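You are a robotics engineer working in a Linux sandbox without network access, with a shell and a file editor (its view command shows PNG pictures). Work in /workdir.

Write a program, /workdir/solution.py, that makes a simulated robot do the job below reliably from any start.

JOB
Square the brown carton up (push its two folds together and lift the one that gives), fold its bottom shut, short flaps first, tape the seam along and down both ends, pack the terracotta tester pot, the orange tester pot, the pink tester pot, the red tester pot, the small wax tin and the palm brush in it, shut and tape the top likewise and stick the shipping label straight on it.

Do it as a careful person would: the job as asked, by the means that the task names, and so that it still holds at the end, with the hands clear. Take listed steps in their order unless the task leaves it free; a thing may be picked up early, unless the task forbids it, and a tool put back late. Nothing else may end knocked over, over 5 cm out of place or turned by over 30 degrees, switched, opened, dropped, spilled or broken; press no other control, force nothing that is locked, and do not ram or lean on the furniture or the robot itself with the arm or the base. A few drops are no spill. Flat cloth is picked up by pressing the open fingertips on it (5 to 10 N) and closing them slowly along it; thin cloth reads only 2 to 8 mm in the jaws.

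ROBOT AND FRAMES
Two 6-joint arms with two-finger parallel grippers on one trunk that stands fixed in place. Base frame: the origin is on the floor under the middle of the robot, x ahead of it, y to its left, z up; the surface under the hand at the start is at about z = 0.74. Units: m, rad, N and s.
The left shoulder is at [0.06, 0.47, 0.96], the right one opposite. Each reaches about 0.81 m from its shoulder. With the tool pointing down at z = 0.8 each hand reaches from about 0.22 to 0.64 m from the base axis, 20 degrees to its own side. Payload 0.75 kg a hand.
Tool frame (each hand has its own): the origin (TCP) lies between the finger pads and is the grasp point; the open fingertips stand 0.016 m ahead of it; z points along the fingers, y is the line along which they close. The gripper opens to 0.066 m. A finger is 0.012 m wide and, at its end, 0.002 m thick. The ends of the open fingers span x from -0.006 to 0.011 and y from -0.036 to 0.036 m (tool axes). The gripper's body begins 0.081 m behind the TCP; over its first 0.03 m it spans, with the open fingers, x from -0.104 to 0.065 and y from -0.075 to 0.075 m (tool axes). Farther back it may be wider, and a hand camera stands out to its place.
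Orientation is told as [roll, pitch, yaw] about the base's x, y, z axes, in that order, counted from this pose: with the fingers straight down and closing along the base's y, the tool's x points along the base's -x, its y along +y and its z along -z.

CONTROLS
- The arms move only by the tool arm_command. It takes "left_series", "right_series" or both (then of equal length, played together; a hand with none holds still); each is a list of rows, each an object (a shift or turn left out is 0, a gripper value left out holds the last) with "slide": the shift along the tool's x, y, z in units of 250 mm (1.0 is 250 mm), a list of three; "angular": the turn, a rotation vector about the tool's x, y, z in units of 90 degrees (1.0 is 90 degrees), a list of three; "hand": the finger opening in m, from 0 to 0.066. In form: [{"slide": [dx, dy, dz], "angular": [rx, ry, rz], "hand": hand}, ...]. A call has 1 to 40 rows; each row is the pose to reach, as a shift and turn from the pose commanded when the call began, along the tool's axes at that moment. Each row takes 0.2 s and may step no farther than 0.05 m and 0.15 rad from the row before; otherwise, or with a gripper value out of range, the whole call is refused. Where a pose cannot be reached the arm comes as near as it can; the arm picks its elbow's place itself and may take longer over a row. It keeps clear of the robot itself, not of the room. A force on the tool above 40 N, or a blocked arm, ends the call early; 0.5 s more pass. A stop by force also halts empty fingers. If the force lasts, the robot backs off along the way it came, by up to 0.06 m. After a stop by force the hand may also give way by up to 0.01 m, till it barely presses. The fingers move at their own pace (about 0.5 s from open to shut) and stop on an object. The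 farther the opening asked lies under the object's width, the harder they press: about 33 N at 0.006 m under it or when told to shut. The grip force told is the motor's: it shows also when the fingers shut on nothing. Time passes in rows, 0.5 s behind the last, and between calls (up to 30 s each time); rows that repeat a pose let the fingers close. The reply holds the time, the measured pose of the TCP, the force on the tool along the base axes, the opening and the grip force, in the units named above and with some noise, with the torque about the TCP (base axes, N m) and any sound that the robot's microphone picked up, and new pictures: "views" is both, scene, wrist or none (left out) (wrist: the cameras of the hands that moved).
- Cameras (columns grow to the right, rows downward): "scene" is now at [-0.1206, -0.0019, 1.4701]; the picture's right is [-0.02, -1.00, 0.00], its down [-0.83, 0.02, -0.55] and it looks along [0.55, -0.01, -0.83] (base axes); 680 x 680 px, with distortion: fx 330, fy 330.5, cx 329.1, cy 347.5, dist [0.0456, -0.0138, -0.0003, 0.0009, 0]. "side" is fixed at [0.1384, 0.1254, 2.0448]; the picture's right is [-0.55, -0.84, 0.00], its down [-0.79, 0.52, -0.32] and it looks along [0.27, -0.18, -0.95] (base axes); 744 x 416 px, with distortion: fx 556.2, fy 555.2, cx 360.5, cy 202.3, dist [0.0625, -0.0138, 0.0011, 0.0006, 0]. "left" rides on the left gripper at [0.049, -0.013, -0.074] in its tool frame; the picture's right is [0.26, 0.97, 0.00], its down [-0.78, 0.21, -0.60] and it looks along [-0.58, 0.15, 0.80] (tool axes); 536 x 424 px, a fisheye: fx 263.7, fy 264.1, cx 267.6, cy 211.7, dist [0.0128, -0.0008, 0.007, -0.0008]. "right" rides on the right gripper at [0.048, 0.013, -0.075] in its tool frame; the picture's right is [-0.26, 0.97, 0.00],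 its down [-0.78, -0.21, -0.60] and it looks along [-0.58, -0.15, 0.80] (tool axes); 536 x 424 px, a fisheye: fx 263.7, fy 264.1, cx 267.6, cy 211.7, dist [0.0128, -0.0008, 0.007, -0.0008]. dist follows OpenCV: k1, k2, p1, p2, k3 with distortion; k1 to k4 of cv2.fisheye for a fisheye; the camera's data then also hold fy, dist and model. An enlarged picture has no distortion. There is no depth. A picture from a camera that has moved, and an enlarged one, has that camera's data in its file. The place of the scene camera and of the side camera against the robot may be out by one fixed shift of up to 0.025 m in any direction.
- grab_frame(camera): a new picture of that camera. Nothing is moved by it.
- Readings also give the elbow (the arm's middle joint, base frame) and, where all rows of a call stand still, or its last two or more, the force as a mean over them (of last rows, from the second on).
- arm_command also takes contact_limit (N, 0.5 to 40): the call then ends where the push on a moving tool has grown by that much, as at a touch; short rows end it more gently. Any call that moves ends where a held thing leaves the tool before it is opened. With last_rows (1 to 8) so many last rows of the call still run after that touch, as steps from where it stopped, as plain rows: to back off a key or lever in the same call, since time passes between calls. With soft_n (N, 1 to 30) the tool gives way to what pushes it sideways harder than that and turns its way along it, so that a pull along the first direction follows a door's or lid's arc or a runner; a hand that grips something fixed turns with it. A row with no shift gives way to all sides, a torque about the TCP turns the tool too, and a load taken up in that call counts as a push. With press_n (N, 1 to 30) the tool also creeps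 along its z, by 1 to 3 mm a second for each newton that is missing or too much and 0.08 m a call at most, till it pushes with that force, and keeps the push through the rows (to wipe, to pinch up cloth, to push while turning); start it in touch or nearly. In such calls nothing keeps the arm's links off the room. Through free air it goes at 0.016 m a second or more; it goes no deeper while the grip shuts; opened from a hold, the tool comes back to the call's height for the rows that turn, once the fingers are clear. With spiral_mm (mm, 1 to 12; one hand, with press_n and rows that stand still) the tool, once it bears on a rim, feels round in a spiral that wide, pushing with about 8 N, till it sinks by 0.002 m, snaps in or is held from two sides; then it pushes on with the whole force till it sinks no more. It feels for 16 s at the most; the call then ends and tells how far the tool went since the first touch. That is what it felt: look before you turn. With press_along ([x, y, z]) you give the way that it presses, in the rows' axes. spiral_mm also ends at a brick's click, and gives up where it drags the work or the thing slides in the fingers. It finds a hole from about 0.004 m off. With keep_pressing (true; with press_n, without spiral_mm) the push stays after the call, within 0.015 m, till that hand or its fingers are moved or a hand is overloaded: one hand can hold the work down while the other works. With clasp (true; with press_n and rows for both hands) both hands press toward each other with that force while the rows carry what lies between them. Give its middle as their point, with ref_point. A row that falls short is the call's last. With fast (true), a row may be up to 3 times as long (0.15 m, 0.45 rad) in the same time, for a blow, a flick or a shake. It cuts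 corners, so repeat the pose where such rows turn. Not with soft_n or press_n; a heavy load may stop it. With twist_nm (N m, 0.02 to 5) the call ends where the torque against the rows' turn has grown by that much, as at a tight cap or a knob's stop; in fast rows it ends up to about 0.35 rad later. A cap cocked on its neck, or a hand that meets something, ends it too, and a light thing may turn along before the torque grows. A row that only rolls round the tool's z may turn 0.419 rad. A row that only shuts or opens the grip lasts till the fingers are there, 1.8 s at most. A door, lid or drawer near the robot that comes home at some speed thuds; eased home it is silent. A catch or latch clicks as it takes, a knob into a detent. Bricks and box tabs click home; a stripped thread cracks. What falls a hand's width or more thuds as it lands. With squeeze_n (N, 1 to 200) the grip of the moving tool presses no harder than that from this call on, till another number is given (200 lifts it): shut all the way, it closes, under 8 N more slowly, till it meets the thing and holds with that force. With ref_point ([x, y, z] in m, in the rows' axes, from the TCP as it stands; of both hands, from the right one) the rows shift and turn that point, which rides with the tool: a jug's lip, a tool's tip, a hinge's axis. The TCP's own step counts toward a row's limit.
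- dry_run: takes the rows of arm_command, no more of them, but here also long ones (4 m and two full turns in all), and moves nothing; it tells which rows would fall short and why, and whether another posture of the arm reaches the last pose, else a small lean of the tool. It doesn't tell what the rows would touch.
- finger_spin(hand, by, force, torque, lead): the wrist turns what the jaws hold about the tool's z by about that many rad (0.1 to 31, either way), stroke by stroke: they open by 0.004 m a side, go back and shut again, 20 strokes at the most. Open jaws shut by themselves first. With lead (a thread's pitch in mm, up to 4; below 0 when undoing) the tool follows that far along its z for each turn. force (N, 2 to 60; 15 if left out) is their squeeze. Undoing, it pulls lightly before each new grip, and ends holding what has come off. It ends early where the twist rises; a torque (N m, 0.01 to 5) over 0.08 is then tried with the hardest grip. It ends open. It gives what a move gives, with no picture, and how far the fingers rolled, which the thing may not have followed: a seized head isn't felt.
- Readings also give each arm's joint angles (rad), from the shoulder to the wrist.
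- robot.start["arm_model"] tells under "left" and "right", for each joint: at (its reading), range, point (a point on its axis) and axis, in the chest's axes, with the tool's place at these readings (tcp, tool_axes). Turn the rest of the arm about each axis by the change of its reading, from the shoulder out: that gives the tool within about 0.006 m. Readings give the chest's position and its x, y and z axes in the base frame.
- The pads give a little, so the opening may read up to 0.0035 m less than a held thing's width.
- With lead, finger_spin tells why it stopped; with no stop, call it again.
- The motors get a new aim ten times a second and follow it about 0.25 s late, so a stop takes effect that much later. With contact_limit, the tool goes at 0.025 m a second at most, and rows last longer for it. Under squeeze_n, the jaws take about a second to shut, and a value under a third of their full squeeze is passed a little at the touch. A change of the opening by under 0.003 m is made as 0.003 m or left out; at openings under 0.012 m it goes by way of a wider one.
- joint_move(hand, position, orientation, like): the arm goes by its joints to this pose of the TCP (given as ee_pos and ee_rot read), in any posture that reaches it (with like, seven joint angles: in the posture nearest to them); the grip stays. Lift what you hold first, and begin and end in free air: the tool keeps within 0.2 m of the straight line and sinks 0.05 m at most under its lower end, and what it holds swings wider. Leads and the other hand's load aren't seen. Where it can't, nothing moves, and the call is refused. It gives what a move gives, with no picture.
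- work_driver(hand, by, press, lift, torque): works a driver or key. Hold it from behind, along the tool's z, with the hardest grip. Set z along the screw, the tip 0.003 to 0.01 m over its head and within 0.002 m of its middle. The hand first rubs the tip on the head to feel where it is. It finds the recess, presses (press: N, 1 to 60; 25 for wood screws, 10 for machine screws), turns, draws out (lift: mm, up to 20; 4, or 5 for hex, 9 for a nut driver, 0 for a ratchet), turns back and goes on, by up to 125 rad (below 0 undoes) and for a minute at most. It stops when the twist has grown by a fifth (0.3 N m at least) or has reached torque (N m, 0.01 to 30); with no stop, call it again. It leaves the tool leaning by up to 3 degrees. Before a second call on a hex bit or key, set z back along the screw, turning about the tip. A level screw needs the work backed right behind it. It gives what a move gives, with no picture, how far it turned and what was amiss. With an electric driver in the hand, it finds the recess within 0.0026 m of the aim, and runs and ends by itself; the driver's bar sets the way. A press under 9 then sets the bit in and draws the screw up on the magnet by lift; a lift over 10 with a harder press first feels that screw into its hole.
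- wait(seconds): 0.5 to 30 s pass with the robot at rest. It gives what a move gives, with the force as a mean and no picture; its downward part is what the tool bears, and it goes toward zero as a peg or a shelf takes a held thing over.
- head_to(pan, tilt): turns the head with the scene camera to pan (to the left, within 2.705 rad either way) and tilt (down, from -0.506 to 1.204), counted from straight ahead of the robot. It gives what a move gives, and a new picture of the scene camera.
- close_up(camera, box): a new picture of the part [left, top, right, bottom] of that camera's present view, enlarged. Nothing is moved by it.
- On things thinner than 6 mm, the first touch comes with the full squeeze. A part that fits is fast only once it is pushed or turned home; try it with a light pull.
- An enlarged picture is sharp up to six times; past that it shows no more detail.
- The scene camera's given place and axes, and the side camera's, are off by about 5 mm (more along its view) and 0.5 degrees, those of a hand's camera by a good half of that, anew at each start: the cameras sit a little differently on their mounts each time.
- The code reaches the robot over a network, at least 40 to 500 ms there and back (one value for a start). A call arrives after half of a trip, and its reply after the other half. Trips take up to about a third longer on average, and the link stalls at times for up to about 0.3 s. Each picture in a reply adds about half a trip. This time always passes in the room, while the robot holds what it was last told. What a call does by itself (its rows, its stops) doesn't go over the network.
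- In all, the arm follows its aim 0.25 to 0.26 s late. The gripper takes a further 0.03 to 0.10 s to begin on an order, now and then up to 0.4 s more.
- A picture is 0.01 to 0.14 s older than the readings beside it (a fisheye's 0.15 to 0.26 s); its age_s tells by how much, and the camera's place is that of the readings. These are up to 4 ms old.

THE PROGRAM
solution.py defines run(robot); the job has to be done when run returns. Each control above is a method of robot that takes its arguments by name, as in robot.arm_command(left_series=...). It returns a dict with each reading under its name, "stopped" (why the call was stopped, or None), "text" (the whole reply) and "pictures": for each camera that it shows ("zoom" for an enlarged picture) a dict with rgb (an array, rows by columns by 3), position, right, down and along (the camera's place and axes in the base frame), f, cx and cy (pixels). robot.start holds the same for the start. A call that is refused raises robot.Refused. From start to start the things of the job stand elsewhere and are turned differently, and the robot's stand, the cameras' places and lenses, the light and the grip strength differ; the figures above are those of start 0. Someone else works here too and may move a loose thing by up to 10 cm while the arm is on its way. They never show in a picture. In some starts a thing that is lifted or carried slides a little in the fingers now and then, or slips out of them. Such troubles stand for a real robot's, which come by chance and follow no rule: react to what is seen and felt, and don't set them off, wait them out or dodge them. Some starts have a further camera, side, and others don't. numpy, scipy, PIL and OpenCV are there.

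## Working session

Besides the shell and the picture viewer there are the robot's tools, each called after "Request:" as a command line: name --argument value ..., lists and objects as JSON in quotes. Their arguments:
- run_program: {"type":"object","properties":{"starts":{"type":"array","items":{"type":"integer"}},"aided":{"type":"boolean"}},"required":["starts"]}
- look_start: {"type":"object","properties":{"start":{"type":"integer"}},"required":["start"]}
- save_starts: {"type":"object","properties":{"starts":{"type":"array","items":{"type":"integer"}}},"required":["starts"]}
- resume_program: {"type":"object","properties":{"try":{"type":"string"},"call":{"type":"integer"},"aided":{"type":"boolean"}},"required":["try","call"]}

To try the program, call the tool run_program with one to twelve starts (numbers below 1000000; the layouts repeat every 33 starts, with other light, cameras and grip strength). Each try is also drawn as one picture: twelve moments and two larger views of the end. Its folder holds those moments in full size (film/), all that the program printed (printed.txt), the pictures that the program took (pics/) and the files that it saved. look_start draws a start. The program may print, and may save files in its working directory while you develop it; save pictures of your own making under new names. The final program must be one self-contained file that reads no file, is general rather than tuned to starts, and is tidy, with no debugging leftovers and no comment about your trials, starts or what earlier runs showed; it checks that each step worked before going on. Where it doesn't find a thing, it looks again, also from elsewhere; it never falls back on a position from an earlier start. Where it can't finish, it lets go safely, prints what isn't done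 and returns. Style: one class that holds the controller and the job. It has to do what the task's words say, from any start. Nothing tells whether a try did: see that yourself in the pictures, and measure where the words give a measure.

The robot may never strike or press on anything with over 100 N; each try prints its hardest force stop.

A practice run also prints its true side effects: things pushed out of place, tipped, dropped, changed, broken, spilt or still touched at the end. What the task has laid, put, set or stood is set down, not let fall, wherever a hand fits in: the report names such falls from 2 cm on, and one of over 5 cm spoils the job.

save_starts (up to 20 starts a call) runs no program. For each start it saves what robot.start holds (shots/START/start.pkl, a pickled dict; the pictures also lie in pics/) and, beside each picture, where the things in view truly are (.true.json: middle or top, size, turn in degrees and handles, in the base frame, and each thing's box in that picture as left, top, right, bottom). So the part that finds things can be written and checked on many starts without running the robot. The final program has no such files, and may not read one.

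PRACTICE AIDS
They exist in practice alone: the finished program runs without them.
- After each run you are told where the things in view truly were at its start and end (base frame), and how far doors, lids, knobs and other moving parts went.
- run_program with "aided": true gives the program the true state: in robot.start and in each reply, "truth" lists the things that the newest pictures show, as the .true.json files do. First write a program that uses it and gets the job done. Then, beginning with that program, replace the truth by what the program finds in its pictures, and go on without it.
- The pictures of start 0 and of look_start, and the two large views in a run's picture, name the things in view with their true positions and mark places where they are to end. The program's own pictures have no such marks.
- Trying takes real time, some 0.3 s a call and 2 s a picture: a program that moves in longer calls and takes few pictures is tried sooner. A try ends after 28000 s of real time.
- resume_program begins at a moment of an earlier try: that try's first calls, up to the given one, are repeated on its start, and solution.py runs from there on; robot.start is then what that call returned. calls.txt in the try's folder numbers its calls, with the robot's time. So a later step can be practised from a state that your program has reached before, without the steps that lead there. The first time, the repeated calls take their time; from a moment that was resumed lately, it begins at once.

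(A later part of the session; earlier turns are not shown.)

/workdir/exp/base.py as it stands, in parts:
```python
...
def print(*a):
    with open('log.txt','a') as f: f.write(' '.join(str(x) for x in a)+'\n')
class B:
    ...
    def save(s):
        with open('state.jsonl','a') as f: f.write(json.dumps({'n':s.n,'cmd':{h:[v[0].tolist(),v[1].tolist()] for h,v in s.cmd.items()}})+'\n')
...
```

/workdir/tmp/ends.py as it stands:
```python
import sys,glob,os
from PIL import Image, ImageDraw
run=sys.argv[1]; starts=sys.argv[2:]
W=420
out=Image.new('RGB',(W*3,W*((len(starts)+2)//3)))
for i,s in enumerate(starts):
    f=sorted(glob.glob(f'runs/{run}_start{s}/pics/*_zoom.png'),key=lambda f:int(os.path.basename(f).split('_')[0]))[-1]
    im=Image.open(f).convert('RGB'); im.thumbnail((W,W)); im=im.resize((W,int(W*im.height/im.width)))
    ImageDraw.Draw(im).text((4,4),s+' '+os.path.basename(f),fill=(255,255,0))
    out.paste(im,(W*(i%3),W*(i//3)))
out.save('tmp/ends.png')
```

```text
start 104: the program ran to its end; ended at 1505 s after 815 calls; force stops 0; side effects: none; picture: runs/161_start104/film.png
truly, at the start (base frame, m): terracotta tester pot middle [0.312, 0.012, 0.766], turned 170.0 degrees; brown carton inside top [0.371, -0.158, 0.823], turned -89.0 degrees; orange tester pot middle [0.302, 0.126, 0.766], turned -67.0 degrees; pink tester pot middle [0.39, 0.06, 0.766], turned 115.0 degrees; red tester pot middle [0.394, 0.14, 0.766], turned 125.0 degrees; small wax tin middle [0.515, 0.155, 0.754], turned 127.0 degrees; palm brush middle [0.484, 0.015, 0.771], turned -109.0 degrees; shipping label middle [0.63, 0.098, 0.815], turned -81.0 degrees; brown carton left bottom flap middle [0.327, -0.129, 0.748], turned to 0.0 degrees (shut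 90.0, open 0.0); brown carton front bottom flap middle [0.324, -0.159, 0.742], turned to 0.0 degrees (shut 90.0, open 0.0); brown carton left wall middle [0.414, -0.127, 0.748], turned to 2.0 degrees (shut 90.0, open 0.0); brown carton back bottom flap middle [0.328, -0.319, 0.751], turned to 0.0 degrees (shut 90.0, open 0.0); brown carton left top flap middle [0.502, -0.125, 0.748], turned to 0.0 degrees (shut 90.0, open 0.0); brown carton back wall middle [0.419, -0.317, 0.751], turned to 178.0 degrees (shut 90.0, open 0.0); brown carton front top flap middle [0.506, -0.155, 0.742], turned to 0.0 degrees (shut 90.0, open 0.0); brown carton back top flap middle [0.51, -0.314, 0.751], turned to 0.0 degrees (shut 90.0, open 0.0)
truly, at the end (base frame, m): brown carton middle [0.471, -0.143, 0.792], turned -59.0 degrees; terracotta tester pot middle [0.442, -0.171, 0.769], turned 159.0 degrees; brown carton inside top [0.4, -0.185, 0.748], turned -59.0 degrees; orange tester pot middle [0.365, -0.216, 0.769], turned 68.0 degrees; pink tester pot middle [0.47, -0.221, 0.773], turned -2.0 degrees; red tester pot middle [0.4, -0.262, 0.773], turned -33.0 degrees; small wax tin middle [0.4, -0.108, 0.761], turned 140.0 degrees; palm brush middle [0.336, -0.155, 0.778], turned 10.0 degrees; shipping label middle [0.367, -0.201, 0.845], turned -150.0 degrees; brown carton right top flap middle [0.436, -0.248, 0.839], turned to 89.9 degrees (shut 90.0, open 0.0); brown carton back top flap middle [0.366, -0.208, 0.843], turned to 90.2 degrees (shut 90.0, open 0.0); spindle middle [0.365, -0.815, 0.808], turned -90.0 degrees; brown carton right wall middle [0.458, -0.282, 0.792], turned to 88.8 degrees (shut 90.0, open 0.0); brown carton back wall middle [0.331, -0.229, 0.792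], turned to 91.2 degrees (shut 90.0, open 0.0); red tape gun middle [0.553, -0.538, 0.769], turned -2.0 degrees; spindle middle [0.365, -0.875, 0.808], turned -90.0 degrees
truly, parts that move: brown carton left bottom flap turns from 90 (shut) to 0 (open) degrees: 0 at the start, 0 to 104.8 on the way, 89.7 at the end; brown carton front bottom flap turns from 90 (shut) to 0 (open) degrees: 0 at the start, -0.5 to 90.3 on the way, 90 at the end; brown carton left wall turns from 90 (shut) to 0 (open) degrees: 2 at the start, 2 to 134.8 on the way, 88.8 at the end; brown carton back bottom flap turns from 90 (shut) to 0 (open) degrees: 0 at the start, 0 to 90.3 on the way, 90 at the end; brown carton left top flap turns from 90 (shut) to 0 (open) degrees: 0 at the start, 0 to 99.4 on the way, 89.9 at the end; brown carton back wall turns from 90 (shut) to 0 (open) degrees: 178 at the start, 45.2 to 178 on the way, 91.2 at the end; brown carton front top flap turns from 90 (shut) to 0 (open) degrees: 0 at the start, -0.5 to 90.3 on the way, 90.2 at the end; brown carton back top flap turns from 90 (shut) to 0 (open) degrees: 0 at the start, -0.4 to 90.3 on the way, 90.2 at the end
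The carton is packed, taped and labelled.

start 105: the program ran to its end; ended at 1637 s after 869 calls; force stops 0; side effects: none; picture: runs/161_start105/film.png
truly, at the start (base frame, m): brown carton middle [0.378, -0.126, 0.742], turned -78.0 degrees; terracotta tester pot middle [0.315, 0.048, 0.766], turned 80.0 degrees; brown carton inside top [0.334, -0.135, 0.823], turned -78.0 degrees; orange tester pot middle [0.475, 0.074, 0.766], turned -94.0 degrees; pink tester pot middle [0.388, 0.109, 0.766], turned 28.0 degrees; red tester pot middle [0.405, 0.188, 0.766], turned -114.0 degrees; small wax tin middle [0.492, 0.171, 0.754], turned 120.0 degrees; palm brush middle [0.575, 0.195, 0.771], turned -142.0 degrees; shipping label middle [0.58, 0.09, 0.815], turned -91.0 degrees; brown carton left bottom flap middle [0.286, -0.114, 0.748], turned to 0.0 degrees (shut 90.0, open 0.0); brown carton front bottom flap middle [0.288, -0.145, 0.742], turned to 0.0 degrees (shut 90.0, open 0.0); brown carton left wall middle [0.371, -0.096, 0.748], turned to 2.0 degrees (shut 90.0, open 0.0); brown carton left top flap middle [0.457, -0.078, 0.748], turned to 0.0 degrees (shut 90.0, open 0.0); brown carton back bottom flap middle [0.322, -0.301, 0.751], turned to 0.0 degrees (shut 90.0, open 0.0); brown carton front top flap middle [0.467, -0.106, 0.742], turned to 0.0 degrees (shut 90.0, open 0.0); brown carton back wall middle [0.411, -0.282, 0.751], turned to 178.0 degrees (shut 90.0, open 0.0)
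truly, at the end (base frame, m): brown carton middle [0.469, -0.146, 0.792], turned -59.0 degrees; terracotta tester pot middle [0.448, -0.171, 0.769], turned 65.0 degrees; orange tester pot middle [0.364, -0.22, 0.769], turned 26.0 degrees; pink tester pot middle [0.471, -0.225, 0.773], turned -24.0 degrees; red tester pot middle [0.399, -0.264, 0.773], turned 83.0 degrees; small wax tin middle [0.405, -0.116, 0.761], turned 133.0 degrees; palm brush middle [0.333, -0.156, 0.778], turned 0.0 degrees; shipping label middle [0.373, -0.206, 0.845], turned -148.0 degrees; spindle middle [0.365, -0.765, 0.808], turned -90.0 degrees; red tape gun middle [0.49, -0.541, 0.769], turned 3.0 degrees; brown carton right top flap middle [0.435, -0.251, 0.839], turned to 89.9 degrees (shut 90.0, open 0.0); brown carton back top flap middle [0.365, -0.212, 0.843], turned to 90.2 degrees (shut 90.0, open 0.0); brown carton back wall middle [0.33, -0.232, 0.792], turned to 91.2 degrees (shut 90.0, open 0.0); brown carton right wall middle [0.456, -0.286, 0.792], turned to 88.8 degrees (shut 90.0, open 0.0); spindle middle [0.365, -0.825, 0.808], turned -90.0 degrees; brown carton back bottom flap middle [0.365, -0.212, 0.742], turned to 90.0 degrees (shut 90.0, open 0.0)
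truly, parts that move: brown carton left bottom flap turns from 90 (shut) to 0 (open) degrees: 0 at the start, 0 to 104.5 on the way, 89.7 at the end; brown carton front bottom flap turns from 90 (shut) to 0 (open) degrees: 0 at the start, -0.4 to 90.3 on the way, 90 at the end; brown carton left wall turns from 90 (shut) to 0 (open) degrees: 2 at the start, 2 to 135 on the way, 88.8 at the end; brown carton left top flap turns from 90 (shut) to 0 (open) degrees: 0 at the start, 0 to 100.1 on the way, 89.9 at the end; brown carton back bottom flap turns from 90 (shut) to 0 (open) degrees: 0 at the start, 0 to 90.3 on the way, 90 at the end; brown carton front top flap turns from 90 (shut) to 0 (open) degrees: 0 at the start, -0.6 to 90.3 on the way, 90.2 at the end; brown carton back wall turns from 90 (shut) to 0 (open) degrees: 178 at the start, 45 to 178 on the way, 91.2 at the end; brown carton back top flap turns from 90 (shut) to 0 (open) degrees: 0 at the start, -0.1 to 90.3 on the way, 90.2 at the end
Trouble: the terracotta pot is not where it was.
Trouble: stopped in row 2 (right hand): the held thing left the tool; the commanded pose is now the measured one.
The carton is packed, taped and labelled.

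start 106: the program ran to its end; ended at 1432 s after 814 calls; force stops 0; side effects: none; picture: runs/161_start106/film.png
truly, at the start (base frame, m): terracotta tester pot middle [0.268, 0.125, 0.766], turned 96.0 degrees; brown carton inside top [0.473, -0.133, 0.823], turned -97.0 degrees; orange tester pot middle [0.289, -0.007, 0.766], turned -87.0 degrees; pink tester pot middle [0.41, 0.068, 0.766], turned 176.0 degrees; red tester pot middle [0.351, 0.138, 0.766], turned -22.0 degrees; small wax tin middle [0.434, 0.146, 0.754], turned -66.0 degrees; palm brush middle [0.316, -0.151, 0.771], turned -176.0 degrees; shipping label middle [0.601, 0.082, 0.815], turned -93.0 degrees; brown carton left bottom flap middle [0.434, -0.098, 0.748], turned to 0.0 degrees (shut 90.0, open 0.0); brown carton front bottom flap middle [0.427, -0.127, 0.742], turned to 0.0 degrees (shut 90.0, open 0.0); label feeder middle [0.627, 0.081, 0.777], turned -93.0 degrees; brown carton back bottom flap middle [0.408, -0.286, 0.751], turned to 0.0 degrees (shut 90.0, open 0.0); brown carton left wall middle [0.521, -0.108, 0.748], turned to 2.0 degrees (shut 90.0, open 0.0); brown carton back wall middle [0.498, -0.297, 0.751], turned to 178.0 degrees (shut 90.0, open 0.0)
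truly, at the end (base frame, m): brown carton middle [0.459, -0.142, 0.792], turned -61.0 degrees; terracotta tester pot middle [0.43, -0.17, 0.769], turned 21.0 degrees; brown carton inside top [0.388, -0.182, 0.748], turned -61.0 degrees; orange tester pot middle [0.357, -0.208, 0.769], turned 10.0 degrees; pink tester pot middle [0.459, -0.22, 0.773], turned 104.0 degrees; red tester pot middle [0.388, -0.257, 0.773], turned 174.0 degrees; small wax tin middle [0.399, -0.112, 0.761], turned -56.0 degrees; palm brush middle [0.327, -0.151, 0.778], turned -173.0 degrees; shipping label middle [0.36, -0.2, 0.845], turned -150.0 degrees; red tape gun middle [0.457, -0.61, 0.769], turned 11.0 degrees; brown carton right top flap middle [0.422, -0.246, 0.839], turned to 89.9 degrees (shut 90.0, open 0.0); brown carton right wall middle [0.443, -0.281, 0.792], turned to 88.4 degrees (shut 90.0, open 0.0); spindle middle [0.365, -0.815, 0.808], turned -90.0 degrees; brown carton back top flap middle [0.354, -0.205, 0.843], turned to 90.2 degrees (shut 90.0, open 0.0); brown carton back wall middle [0.318, -0.225, 0.792], turned to 91.6 degrees (shut 90.0, open 0.0); spindle middle [0.365, -0.875, 0.808], turned -90.0 degrees
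truly, parts that move: brown carton left bottom flap turns from 90 (shut) to 0 (open) degrees: 0 at the start, 0 to 103.8 on the way, 89.7 at the end; brown carton front bottom flap turns from 90 (shut) to 0 (open) degrees: 0 at the start, 0 to 90.3 on the way, 90 at the end; brown carton back bottom flap turns from 90 (shut) to 0 (open) degrees: 0 at the start, 0 to 90.3 on the way, 90 at the end; brown carton left wall turns from 90 (shut) to 0 (open) degrees: 2 at the start, 2 to 134.7 on the way, 88.4 at the end; brown carton back wall turns from 90 (shut) to 0 (open) degrees: 178 at the start, 45.3 to 178 on the way, 91.6 at the end; brown carton back top flap turns from 90 (shut) to 0 (open) degrees: 0 at the start, 0 to 90.3 on the way, 90.2 at the end; brown carton right bottom flap turns from 90 (shut) to 0 (open) degrees: -0 at the start, -0 to 100.9 on the way, 89.7 at the end; brown carton left top flap turns from 90 (shut) to 0 (open) degrees: 0 at the start, 0 to 102.6 on the way, 89.9 at the end
Trouble: the tape didn't take on the box.
The carton is packed, taped and labelled.

start 107: the program ran to its end; ended at 1838 s after 989 calls; force stops 0; side effects: small wax tin was let fall 2 cm into its place; picture: runs/161_start107/film.png
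truly, at the start (base frame, m): terracotta tester pot middle [0.357, -0.014, 0.766], turned -96.0 degrees; brown carton inside top [0.379, -0.18, 0.823], turned -87.0 degrees; orange tester pot middle [0.559, 0.05, 0.766], turned -17.0 degrees; pink tester pot middle [0.353, 0.068, 0.766], turned 140.0 degrees; red tester pot middle [0.44, -0.002, 0.766], turned -51.0 degrees; small wax tin middle [0.604, -0.041, 0.754], turned 137.0 degrees; palm brush middle [0.394, 0.152, 0.771], turned -111.0 degrees; shipping label middle [0.662, 0.103, 0.815], turned -77.0 degrees; brown carton left bottom flap middle [0.334, -0.153, 0.748], turned to 0.0 degrees (shut 90.0, open 0.0); brown carton front bottom flap middle [0.332, -0.183, 0.742], turned to 0.0 degrees (shut 90.0, open 0.0); brown carton left wall middle [0.421, -0.148, 0.748], turned to 2.0 degrees (shut 90.0, open 0.0); brown carton back bottom flap middle [0.342, -0.343, 0.751], turned to 0.0 degrees (shut 90.0, open 0.0); brown carton back wall middle [0.433, -0.337, 0.751], turned to 178.0 degrees (shut 90.0, open 0.0); brown carton left top flap middle [0.509, -0.143, 0.748], turned to 0.0 degrees (shut 90.0, open 0.0); brown carton front top flap middle [0.514, -0.172, 0.742], turned to 0.0 degrees (shut 90.0, open 0.0); brown carton back top flap middle [0.524, -0.332, 0.751], turned to 0.0 degrees (shut 90.0, open 0.0)
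truly, at the end (base frame, m): brown carton middle [0.468, -0.15, 0.792], turned -59.0 degrees; terracotta tester pot middle [0.436, -0.169, 0.769], turned -106.0 degrees; brown carton inside top [0.398, -0.193, 0.748], turned -59.0 degrees; orange tester pot middle [0.357, -0.227, 0.769], turned 89.0 degrees; pink tester pot middle [0.467, -0.23, 0.773], turned 52.0 degrees; red tester pot middle [0.398, -0.268, 0.773], turned 155.0 degrees; small wax tin middle [0.398, -0.116, 0.761], turned 143.0 degrees; palm brush middle [0.322, -0.162, 0.778], turned 3.0 degrees; shipping label middle [0.367, -0.207, 0.845], turned -150.0 degrees; red tape gun middle [0.488, -0.517, 0.769], turned 11.0 degrees; brown carton right top flap middle [0.435, -0.256, 0.839], turned to 89.9 degrees (shut 90.0, open 0.0); brown carton back top flap middle [0.365, -0.217, 0.843], turned to 90.2 degrees (shut 90.0, open 0.0); brown carton back wall middle [0.33, -0.239, 0.792], turned to 91.4 degrees (shut 90.0, open 0.0); brown carton right wall middle [0.457, -0.29, 0.792], turned to 88.6 degrees (shut 90.0, open 0.0); spindle middle [0.415, -0.815, 0.808], turned -90.0 degrees; brown carton back bottom flap middle [0.365, -0.217, 0.742], turned to 90.0 degrees (shut 90.0, open 0.0)
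truly, parts that move: brown carton left bottom flap turns from 90 (shut) to 0 (open) degrees: 0 at the start, 0 to 106.4 on the way, 89.7 at the end; brown carton front bottom flap turns from 90 (shut) to 0 (open) degrees: 0 at the start, -1 to 90.3 on the way, 90 at the end; brown carton left wall turns from 90 (shut) to 0 (open) degrees: 2 at the start, 2 to 134.6 on the way, 88.6 at the end; brown carton back bottom flap turns from 90 (shut) to 0 (open) degrees: 0 at the start, 0 to 90.3 on the way, 90 at the end; brown carton back wall turns from 90 (shut) to 0 (open) degrees: 178 at the start, 45.4 to 178 on the way, 91.4 at the end; brown carton left top flap turns from 90 (shut) to 0 (open) degrees: 0 at the start, 0 to 100.9 on the way, 89.9 at the end; brown carton front top flap turns from 90 (shut) to 0 (open) degrees: 0 at the start, 0 to 90.3 on the way, 90.2 at the end; brown carton back top flap turns from 90 (shut) to 0 (open) degrees: 0 at the start, -0.9 to 90.3 on the way, 90.2 at the end
Trouble: the folds didn't give.
Trouble: the orange pot is not where it was.
Trouble: stopped in row 1 (right hand): the held thing left the tool; the commanded pose is now the measured one.
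The carton is packed, taped and labelled.

start 108: the program ran to its end; ended at 1486 s after 867 calls; force stops 0; side effects: none; picture: runs/161_start108/film.png
truly, at the start (base frame, m): brown carton middle [0.4, -0.091, 0.742], turned -90.0 degrees; terracotta tester pot middle [0.323, 0.061, 0.766], turned -97.0 degrees; brown carton inside top [0.356, -0.091, 0.823], turned -90.0 degrees; orange tester pot middle [0.298, 0.155, 0.766], turned -130.0 degrees; pink tester pot middle [0.401, 0.088, 0.766], turned 135.0 degrees; red tester pot middle [0.386, 0.173, 0.766], turned -68.0 degrees; small wax tin middle [0.499, 0.183, 0.754], turned -93.0 degrees; palm brush middle [0.518, 0.104, 0.771], turned -68.0 degrees; shipping label middle [0.611, 0.14, 0.815], turned -100.0 degrees; brown carton left bottom flap middle [0.313, -0.061, 0.748], turned to 0.0 degrees (shut 90.0, open 0.0); brown carton left wall middle [0.4, -0.061, 0.748], turned to 2.0 degrees (shut 90.0, open 0.0); brown carton front bottom flap middle [0.309, -0.091, 0.742], turned to 0.0 degrees (shut 90.0, open 0.0); brown carton left top flap middle [0.488, -0.062, 0.748], turned to 0.0 degrees (shut 90.0, open 0.0); brown carton front top flap middle [0.492, -0.092, 0.742], turned to 0.0 degrees (shut 90.0, open 0.0); brown carton back bottom flap middle [0.308, -0.251, 0.751], turned to 0.0 degrees (shut 90.0, open 0.0); brown carton back wall middle [0.399, -0.251, 0.751], turned to 178.0 degrees (shut 90.0, open 0.0)
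truly, at the end (base frame, m): brown carton middle [0.474, -0.146, 0.792], turned -59.0 degrees; terracotta tester pot middle [0.445, -0.176, 0.769], turned -87.0 degrees; brown carton inside top [0.404, -0.188, 0.748], turned -59.0 degrees; orange tester pot middle [0.368, -0.218, 0.769], turned 33.0 degrees; pink tester pot middle [0.468, -0.225, 0.773], turned 66.0 degrees; red tester pot middle [0.404, -0.267, 0.773], turned 134.0 degrees; small wax tin middle [0.399, -0.115, 0.761], turned -84.0 degrees; palm brush middle [0.335, -0.158, 0.778], turned 11.0 degrees; shipping label middle [0.377, -0.204, 0.845], turned -148.0 degrees; red tape gun middle [0.471, -0.479, 0.769], turned 1.0 degrees; spindle middle [0.365, -0.765, 0.808], turned -90.0 degrees; brown carton right top flap middle [0.441, -0.251, 0.839], turned to 89.9 degrees (shut 90.0, open 0.0); brown carton back top flap middle [0.371, -0.213, 0.843], turned to 90.2 degrees (shut 90.0, open 0.0); brown carton back wall middle [0.336, -0.234, 0.792], turned to 91.5 degrees (shut 90.0, open 0.0); brown carton right wall middle [0.463, -0.286, 0.792], turned to 88.5 degrees (shut 90.0, open 0.0); spindle middle [0.365, -0.825, 0.808], turned -90.0 degrees
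truly, parts that move: brown carton left bottom flap turns from 90 (shut) to 0 (open) degrees: 0 at the start, 0 to 103.1 on the way, 89.7 at the end; brown carton left wall turns from 90 (shut) to 0 (open) degrees: 2 at the start, 2 to 135 on the way, 88.5 at the end; brown carton front bottom flap turns from 90 (shut) to 0 (open) degrees: 0 at the start, 0 to 90.3 on the way, 90 at the end; brown carton left top flap turns from 90 (shut) to 0 (open) degrees: 0 at the start, 0 to 103.7 on the way, 89.9 at the end; brown carton front top flap turns from 90 (shut) to 0 (open) degrees: 0 at the start, -0.8 to 90.3 on the way, 90.2 at the end; brown carton back bottom flap turns from 90 (shut) to 0 (open) degrees: 0 at the start, -0.2 to 90.3 on the way, 90 at the end; brown carton back wall turns from 90 (shut) to 0 (open) degrees: 178 at the start, 45 to 178 on the way, 91.5 at the end; brown carton back top flap turns from 90 (shut) to 0 (open) degrees: 0 at the start, 0 to 90.3 on the way, 90.2 at the end
Trouble: stopped in row 2 (left hand): the held thing left the tool; the commanded pose is now the measured one.
Trouble: the wax tin was lost.
The carton is packed, taped and labelled.

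start 109: the program ran to its end; ended at 1660 s after 798 calls; force stops 0; side effects: none; picture: runs/161_start109/film.png
truly, at the start (base frame, m): brown carton middle [0.4, -0.239, 0.742], turned -92.0 degrees; terracotta tester pot middle [0.291, -0.038, 0.766], turned 125.0 degrees; brown carton inside top [0.355, -0.237, 0.823], turned -92.0 degrees; orange tester pot middle [0.296, 0.068, 0.766], turned -113.0 degrees; pink tester pot middle [0.454, -0.08, 0.766], turned -100.0 degrees; red tester pot middle [0.604, -0.139, 0.766], turned 10.0 degrees; small wax tin middle [0.378, 0.01, 0.754], turned 71.0 degrees; palm brush middle [0.452, 0.023, 0.771], turned 101.0 degrees; shipping label middle [0.596, 0.044, 0.815], turned -107.0 degrees; brown carton left bottom flap middle [0.314, -0.205, 0.748], turned to 0.0 degrees (shut 90.0, open 0.0); brown carton front bottom flap middle [0.308, -0.235, 0.742], turned to 0.0 degrees (shut 90.0, open 0.0); brown carton left wall middle [0.401, -0.208, 0.748], turned to 2.0 degrees (shut 90.0, open 0.0); brown carton back bottom flap middle [0.302, -0.394, 0.751], turned to 0.0 degrees (shut 90.0, open 0.0); brown carton back wall middle [0.393, -0.398, 0.751], turned to 178.0 degrees (shut 90.0, open 0.0); brown carton left top flap middle [0.488, -0.212, 0.748], turned to 0.0 degrees (shut 90.0, open 0.0); brown carton front top flap middle [0.491, -0.242, 0.742], turned to 0.0 degrees (shut 90.0, open 0.0)
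truly, at the end (base frame, m): brown carton middle [0.464, -0.142, 0.792], turned -59.0 degrees; terracotta tester pot middle [0.441, -0.168, 0.769], turned 110.0 degrees; brown carton inside top [0.394, -0.184, 0.748], turned -59.0 degrees; orange tester pot middle [0.361, -0.213, 0.769], turned 22.0 degrees; pink tester pot middle [0.465, -0.221, 0.773], turned -156.0 degrees; red tester pot middle [0.397, -0.256, 0.773], turned -121.0 degrees; small wax tin middle [0.393, -0.109, 0.761], turned 48.0 degrees; palm brush middle [0.328, -0.154, 0.778], turned -113.0 degrees; shipping label middle [0.368, -0.199, 0.845], turned -148.0 degrees; brown carton right top flap middle [0.431, -0.246, 0.839], turned to 89.9 degrees (shut 90.0, open 0.0); brown carton back top flap middle [0.36, -0.208, 0.843], turned to 90.2 degrees (shut 90.0, open 0.0); brown carton back wall middle [0.326, -0.228, 0.792], turned to 91.1 degrees (shut 90.0, open 0.0); brown carton right wall middle [0.453, -0.281, 0.792], turned to 88.9 degrees (shut 90.0, open 0.0); red tape gun middle [0.529, -0.611, 0.769], turned 1.0 degrees; spindle middle [0.365, -0.865, 0.808], turned -90.0 degrees; brown carton back bottom flap middle [0.36, -0.208, 0.742], turned to 90.0 degrees (shut 90.0, open 0.0)
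truly, parts that move: brown carton left bottom flap turns from 90 (shut) to 0 (open) degrees: 0 at the start, 0 to 103.8 on the way, 89.7 at the end; brown carton front bottom flap turns from 90 (shut) to 0 (open) degrees: 0 at the start, -0.2 to 90.3 on the way, 90 at the end; brown carton left wall turns from 90 (shut) to 0 (open) degrees: 2 at the start, 2 to 135 on the way, 88.9 at the end; brown carton back bottom flap turns from 90 (shut) to 0 (open) degrees: 0 at the start, 0 to 90.3 on the way, 90 at the end; brown carton back wall turns from 90 (shut) to 0 (open) degrees: 178 at the start, 45 to 178 on the way, 91.1 at the end; brown carton left top flap turns from 90 (shut) to 0 (open) degrees: 0 at the start, 0 to 103.4 on the way, 89.9 at the end; brown carton front top flap turns from 90 (shut) to 0 (open) degrees: 0 at the start, -0.7 to 90.3 on the way, 90.2 at the end; brown carton back top flap turns from 90 (shut) to 0 (open) degrees: 0 at the start, 0 to 90.3 on the way, 90.2 at the end
The carton is packed, taped and labelled.
```

```bash
cd /workdir; cmp solution.py runs/161_start64/solution.py && cmp solution.py tmp/solution_161.py && echo same
for s in 64 57 100 101 102 103 104 105 106 107 108 109; do echo -n "$s:$(ls runs/161_start$s/pics 2>/dev/null | wc -l) "; done; echo; sed -i 's/^W=420/W=320/; s/W\*3,W\*((len(starts)+2)\/\/3)/W*4,W*((len(starts)+3)\/\/4)/; s/(W\*(i%3),W\*(i\/\/3))/(W*(i%4),W*(i\/\/4))/' tmp/ends.py; python3 tmp/ends.py 161 64 57 100 101 102 103 104 105 106 107 108 109
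```

```text
same
64:256 57:314 100:340 101:306 102:364 103:340 104:316 105:378 106:298 107:412 108:352 109:286 
```

View /workdir/tmp/ends.png

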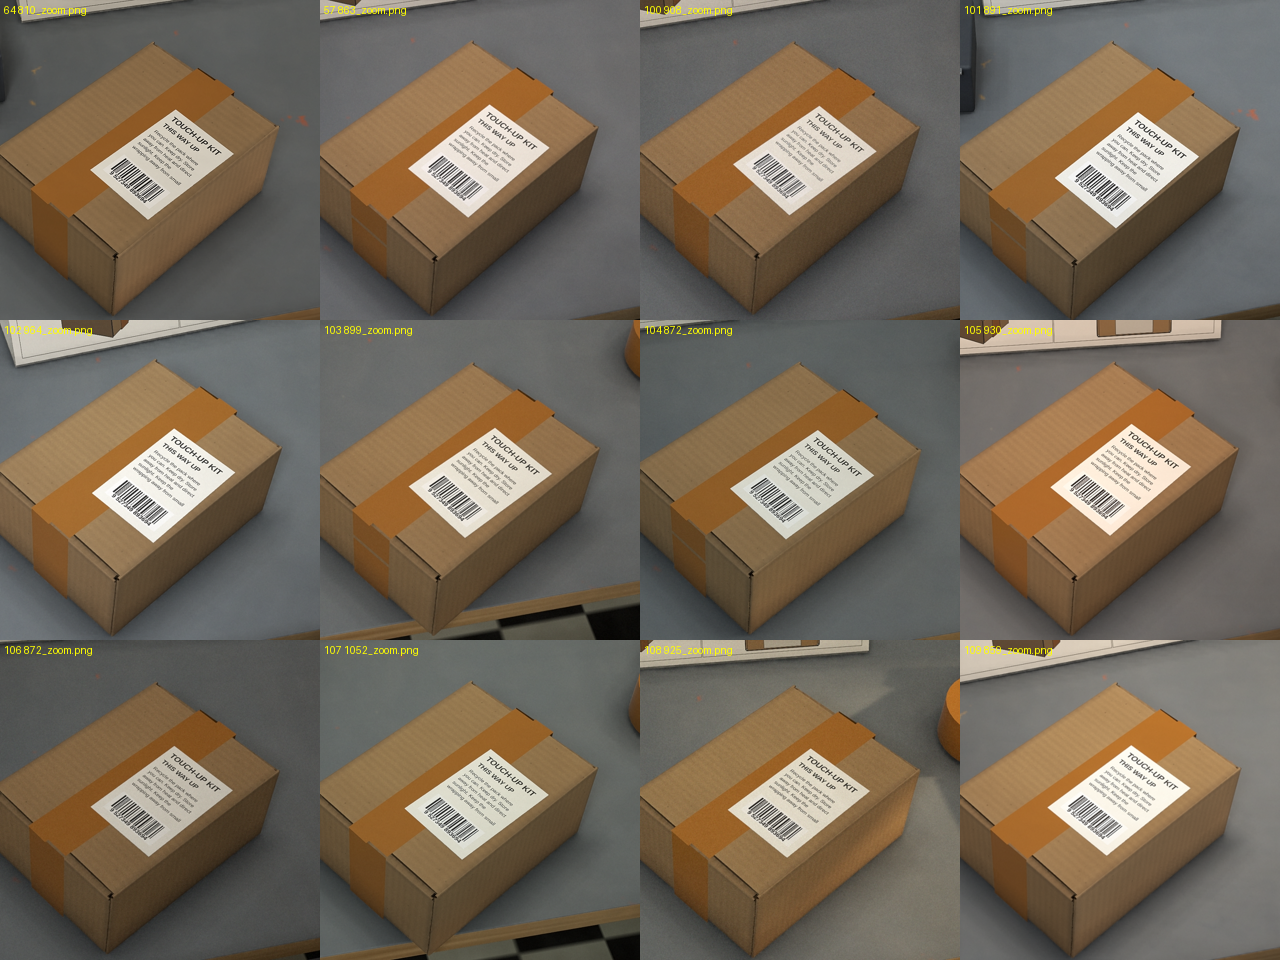

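```bash
cd /workdir && cmp solution.py tmp/solution_161.py && cmp solution.py runs/161_start64/solution.py && echo same && wc solution.py && python -m py_compile solution.py && ls runs | grep '^161' && ls runs/161_start57 runs/161_start57/pics | tail -120 && cat runs/161_start57/printed.txt | tail -40
```

```text
same
  2047  13620 111684 solution.py
161_start100
161_start101
161_start102
161_start103
161_start104
161_start105
161_start106
161_start107
161_start108
161_start109
161_start57
161_start64
485_right.json
485_right.png
511_zoom.json
511_zoom.png
512_zoom.json
512_zoom.png
513_zoom.json
513_zoom.png
514_zoom.json
514_zoom.png
515_zoom.json
515_zoom.png
516_zoom.json
516_zoom.png
517_zoom.json
517_zoom.png
518_zoom.json
518_zoom.png
523_left.json
523_left.png
547_zoom.json
547_zoom.png
548_zoom.json
548_zoom.png
549_zoom.json
549_zoom.png
550_zoom.json
550_zoom.png
551_zoom.json
551_zoom.png
552_zoom.json
552_zoom.png
557_right.json
557_right.png
583_zoom.json
583_zoom.png
584_zoom.json
584_zoom.png
585_zoom.json
585_zoom.png
586_zoom.json
586_zoom.png
587_zoom.json
587_zoom.png
588_zoom.json
588_zoom.png
589_zoom.json
589_zoom.png
594_left.json
594_left.png
618_zoom.json
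618_zoom.png
619_zoom.json
619_zoom.png
620_zoom.json
620_zoom.png
621_zoom.json
621_zoom.png
622_zoom.json
622_zoom.png
627_right.json
627_right.png
653_zoom.json
653_zoom.png
654_zoom.json
654_zoom.png
655_zoom.json
655_zoom.png
656_zoom.json
656_zoom.png
657_zoom.json
657_zoom.png
658_zoom.json
658_zoom.png
663_left.json
663_left.png
686_zoom.json
686_zoom.png
687_zoom.json
687_zoom.png
688_zoom.json
688_zoom.png
689_zoom.json
689_zoom.png
694_right.json
694_right.png
721_zoom.json
721_zoom.png
722_zoom.json
722_zoom.png
723_zoom.json
723_zoom.png
724_zoom.json
724_zoom.png
750_zoom.json
750_zoom.png
751_zoom.json
751_zoom.png
752_zoom.json
752_zoom.png
753_zoom.json
753_zoom.png
754_zoom.json
754_zoom.png
759_right.json
759_right.png
769_zoom.json
769_zoom.png
828_right.json
828_right.png
833_zoom.json
833_zoom.png
834_zoom.json
834_zoom.png
835_zoom.json
835_zoom.png
836_zoom.json
836_zoom.png
863_zoom.json
863_zoom.png
The carton is packed, taped and labelled.
```

```bash
cd /workdir && ls runs/161_start57 && python - <<'E'
from PIL import Image, ImageDraw
import glob,os
fs=[f for f in sorted(glob.glob('runs/161_start57/pics/*_zoom.png')) if 680<=int(os.path.basename(f)[:3])<=870]
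W=300
n=len(fs); cols=6; rows=(n+cols-1)//cols
im=Image.new('RGB',(cols*W,rows*W))
for i,f in enumerate(fs):
    a=Image.open(f).convert('RGB'); a.thumbnail((W,W))
    ImageDraw.Draw(a).text((3,3),os.path.basename(f)[:3],fill=(255,0,0))
    im.paste(a,((i%cols)*W,(i//cols)*W))
im.save('tmp/s57.png'); print(n,im.size)
E
```

```text
calls.txt
film
film.png
pics
printed.txt
solution.py
19 (1800, 1200)
```

View /workdir/tmp/s57.png

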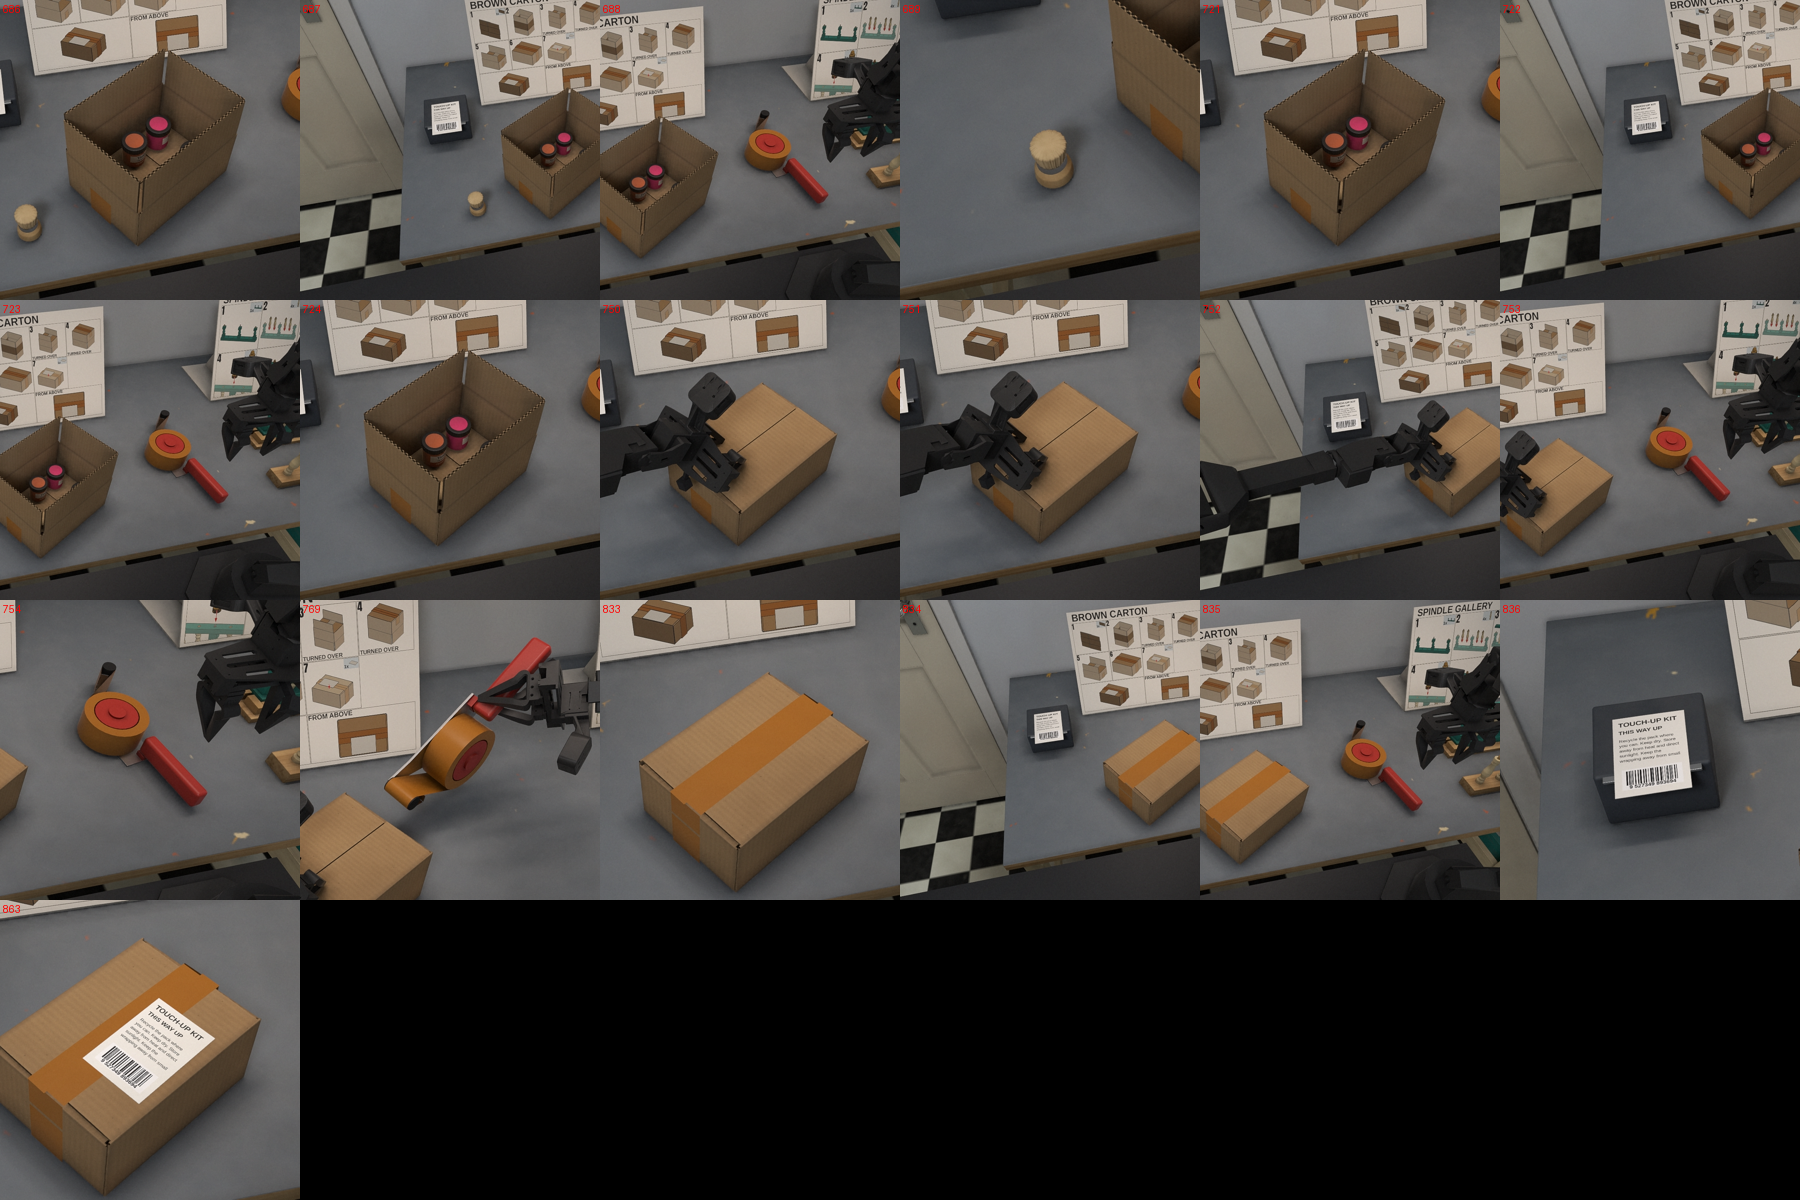

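```bash
cd /workdir && ls runs/161_start57/film && python - <<'E'
from PIL import Image, ImageDraw
import glob,os
fs=[f for f in sorted(glob.glob('runs/161_start57/pics/*.png')) if 505<=int(os.path.basename(f)[:3])<=700]
W=250
n=len(fs); cols=8; rows=(n+cols-1)//cols
im=Image.new('RGB',(cols*W,rows*W))
for i,f in enumerate(fs):
    a=Image.open(f).convert('RGB'); a.thumbnail((W,W))
    ImageDraw.Draw(a).text((3,3),os.path.basename(f)[:-4],fill=(255,255,0))
    im.paste(a,((i%cols)*W,(i//cols)*W))
im.save('tmp/s57b.png'); print(n,im.size)
ds=sorted(glob.glob('runs/161_start*'))
im=Image.new('RGB',(4*500,3*400))
for i,d in enumerate(ds):
    f=sorted(glob.glob(d+'/pics/*_right.png'),key=lambda s:int(os.path.basename(s).split('_')[0]))[-1]
    a=Image.open(f).convert('RGB'); a.thumbnail((500,400))
    ImageDraw.Draw(a).text((3,3),d[9:]+' '+os.path.basename(f),fill=(255,255,0))
    im.paste(a,((i%4)*500,(i//4)*400))
im.save('tmp/far.png')
E
```

```text
00_0s.png
01_38s.png
02_88s.png
03_144s.png
04_206s.png
05_326s.png
06_516s.png
07_716s.png
08_937s.png
09_1094s.png
10_1280s.png
11_1430s.png
42 (2000, 1500)
```

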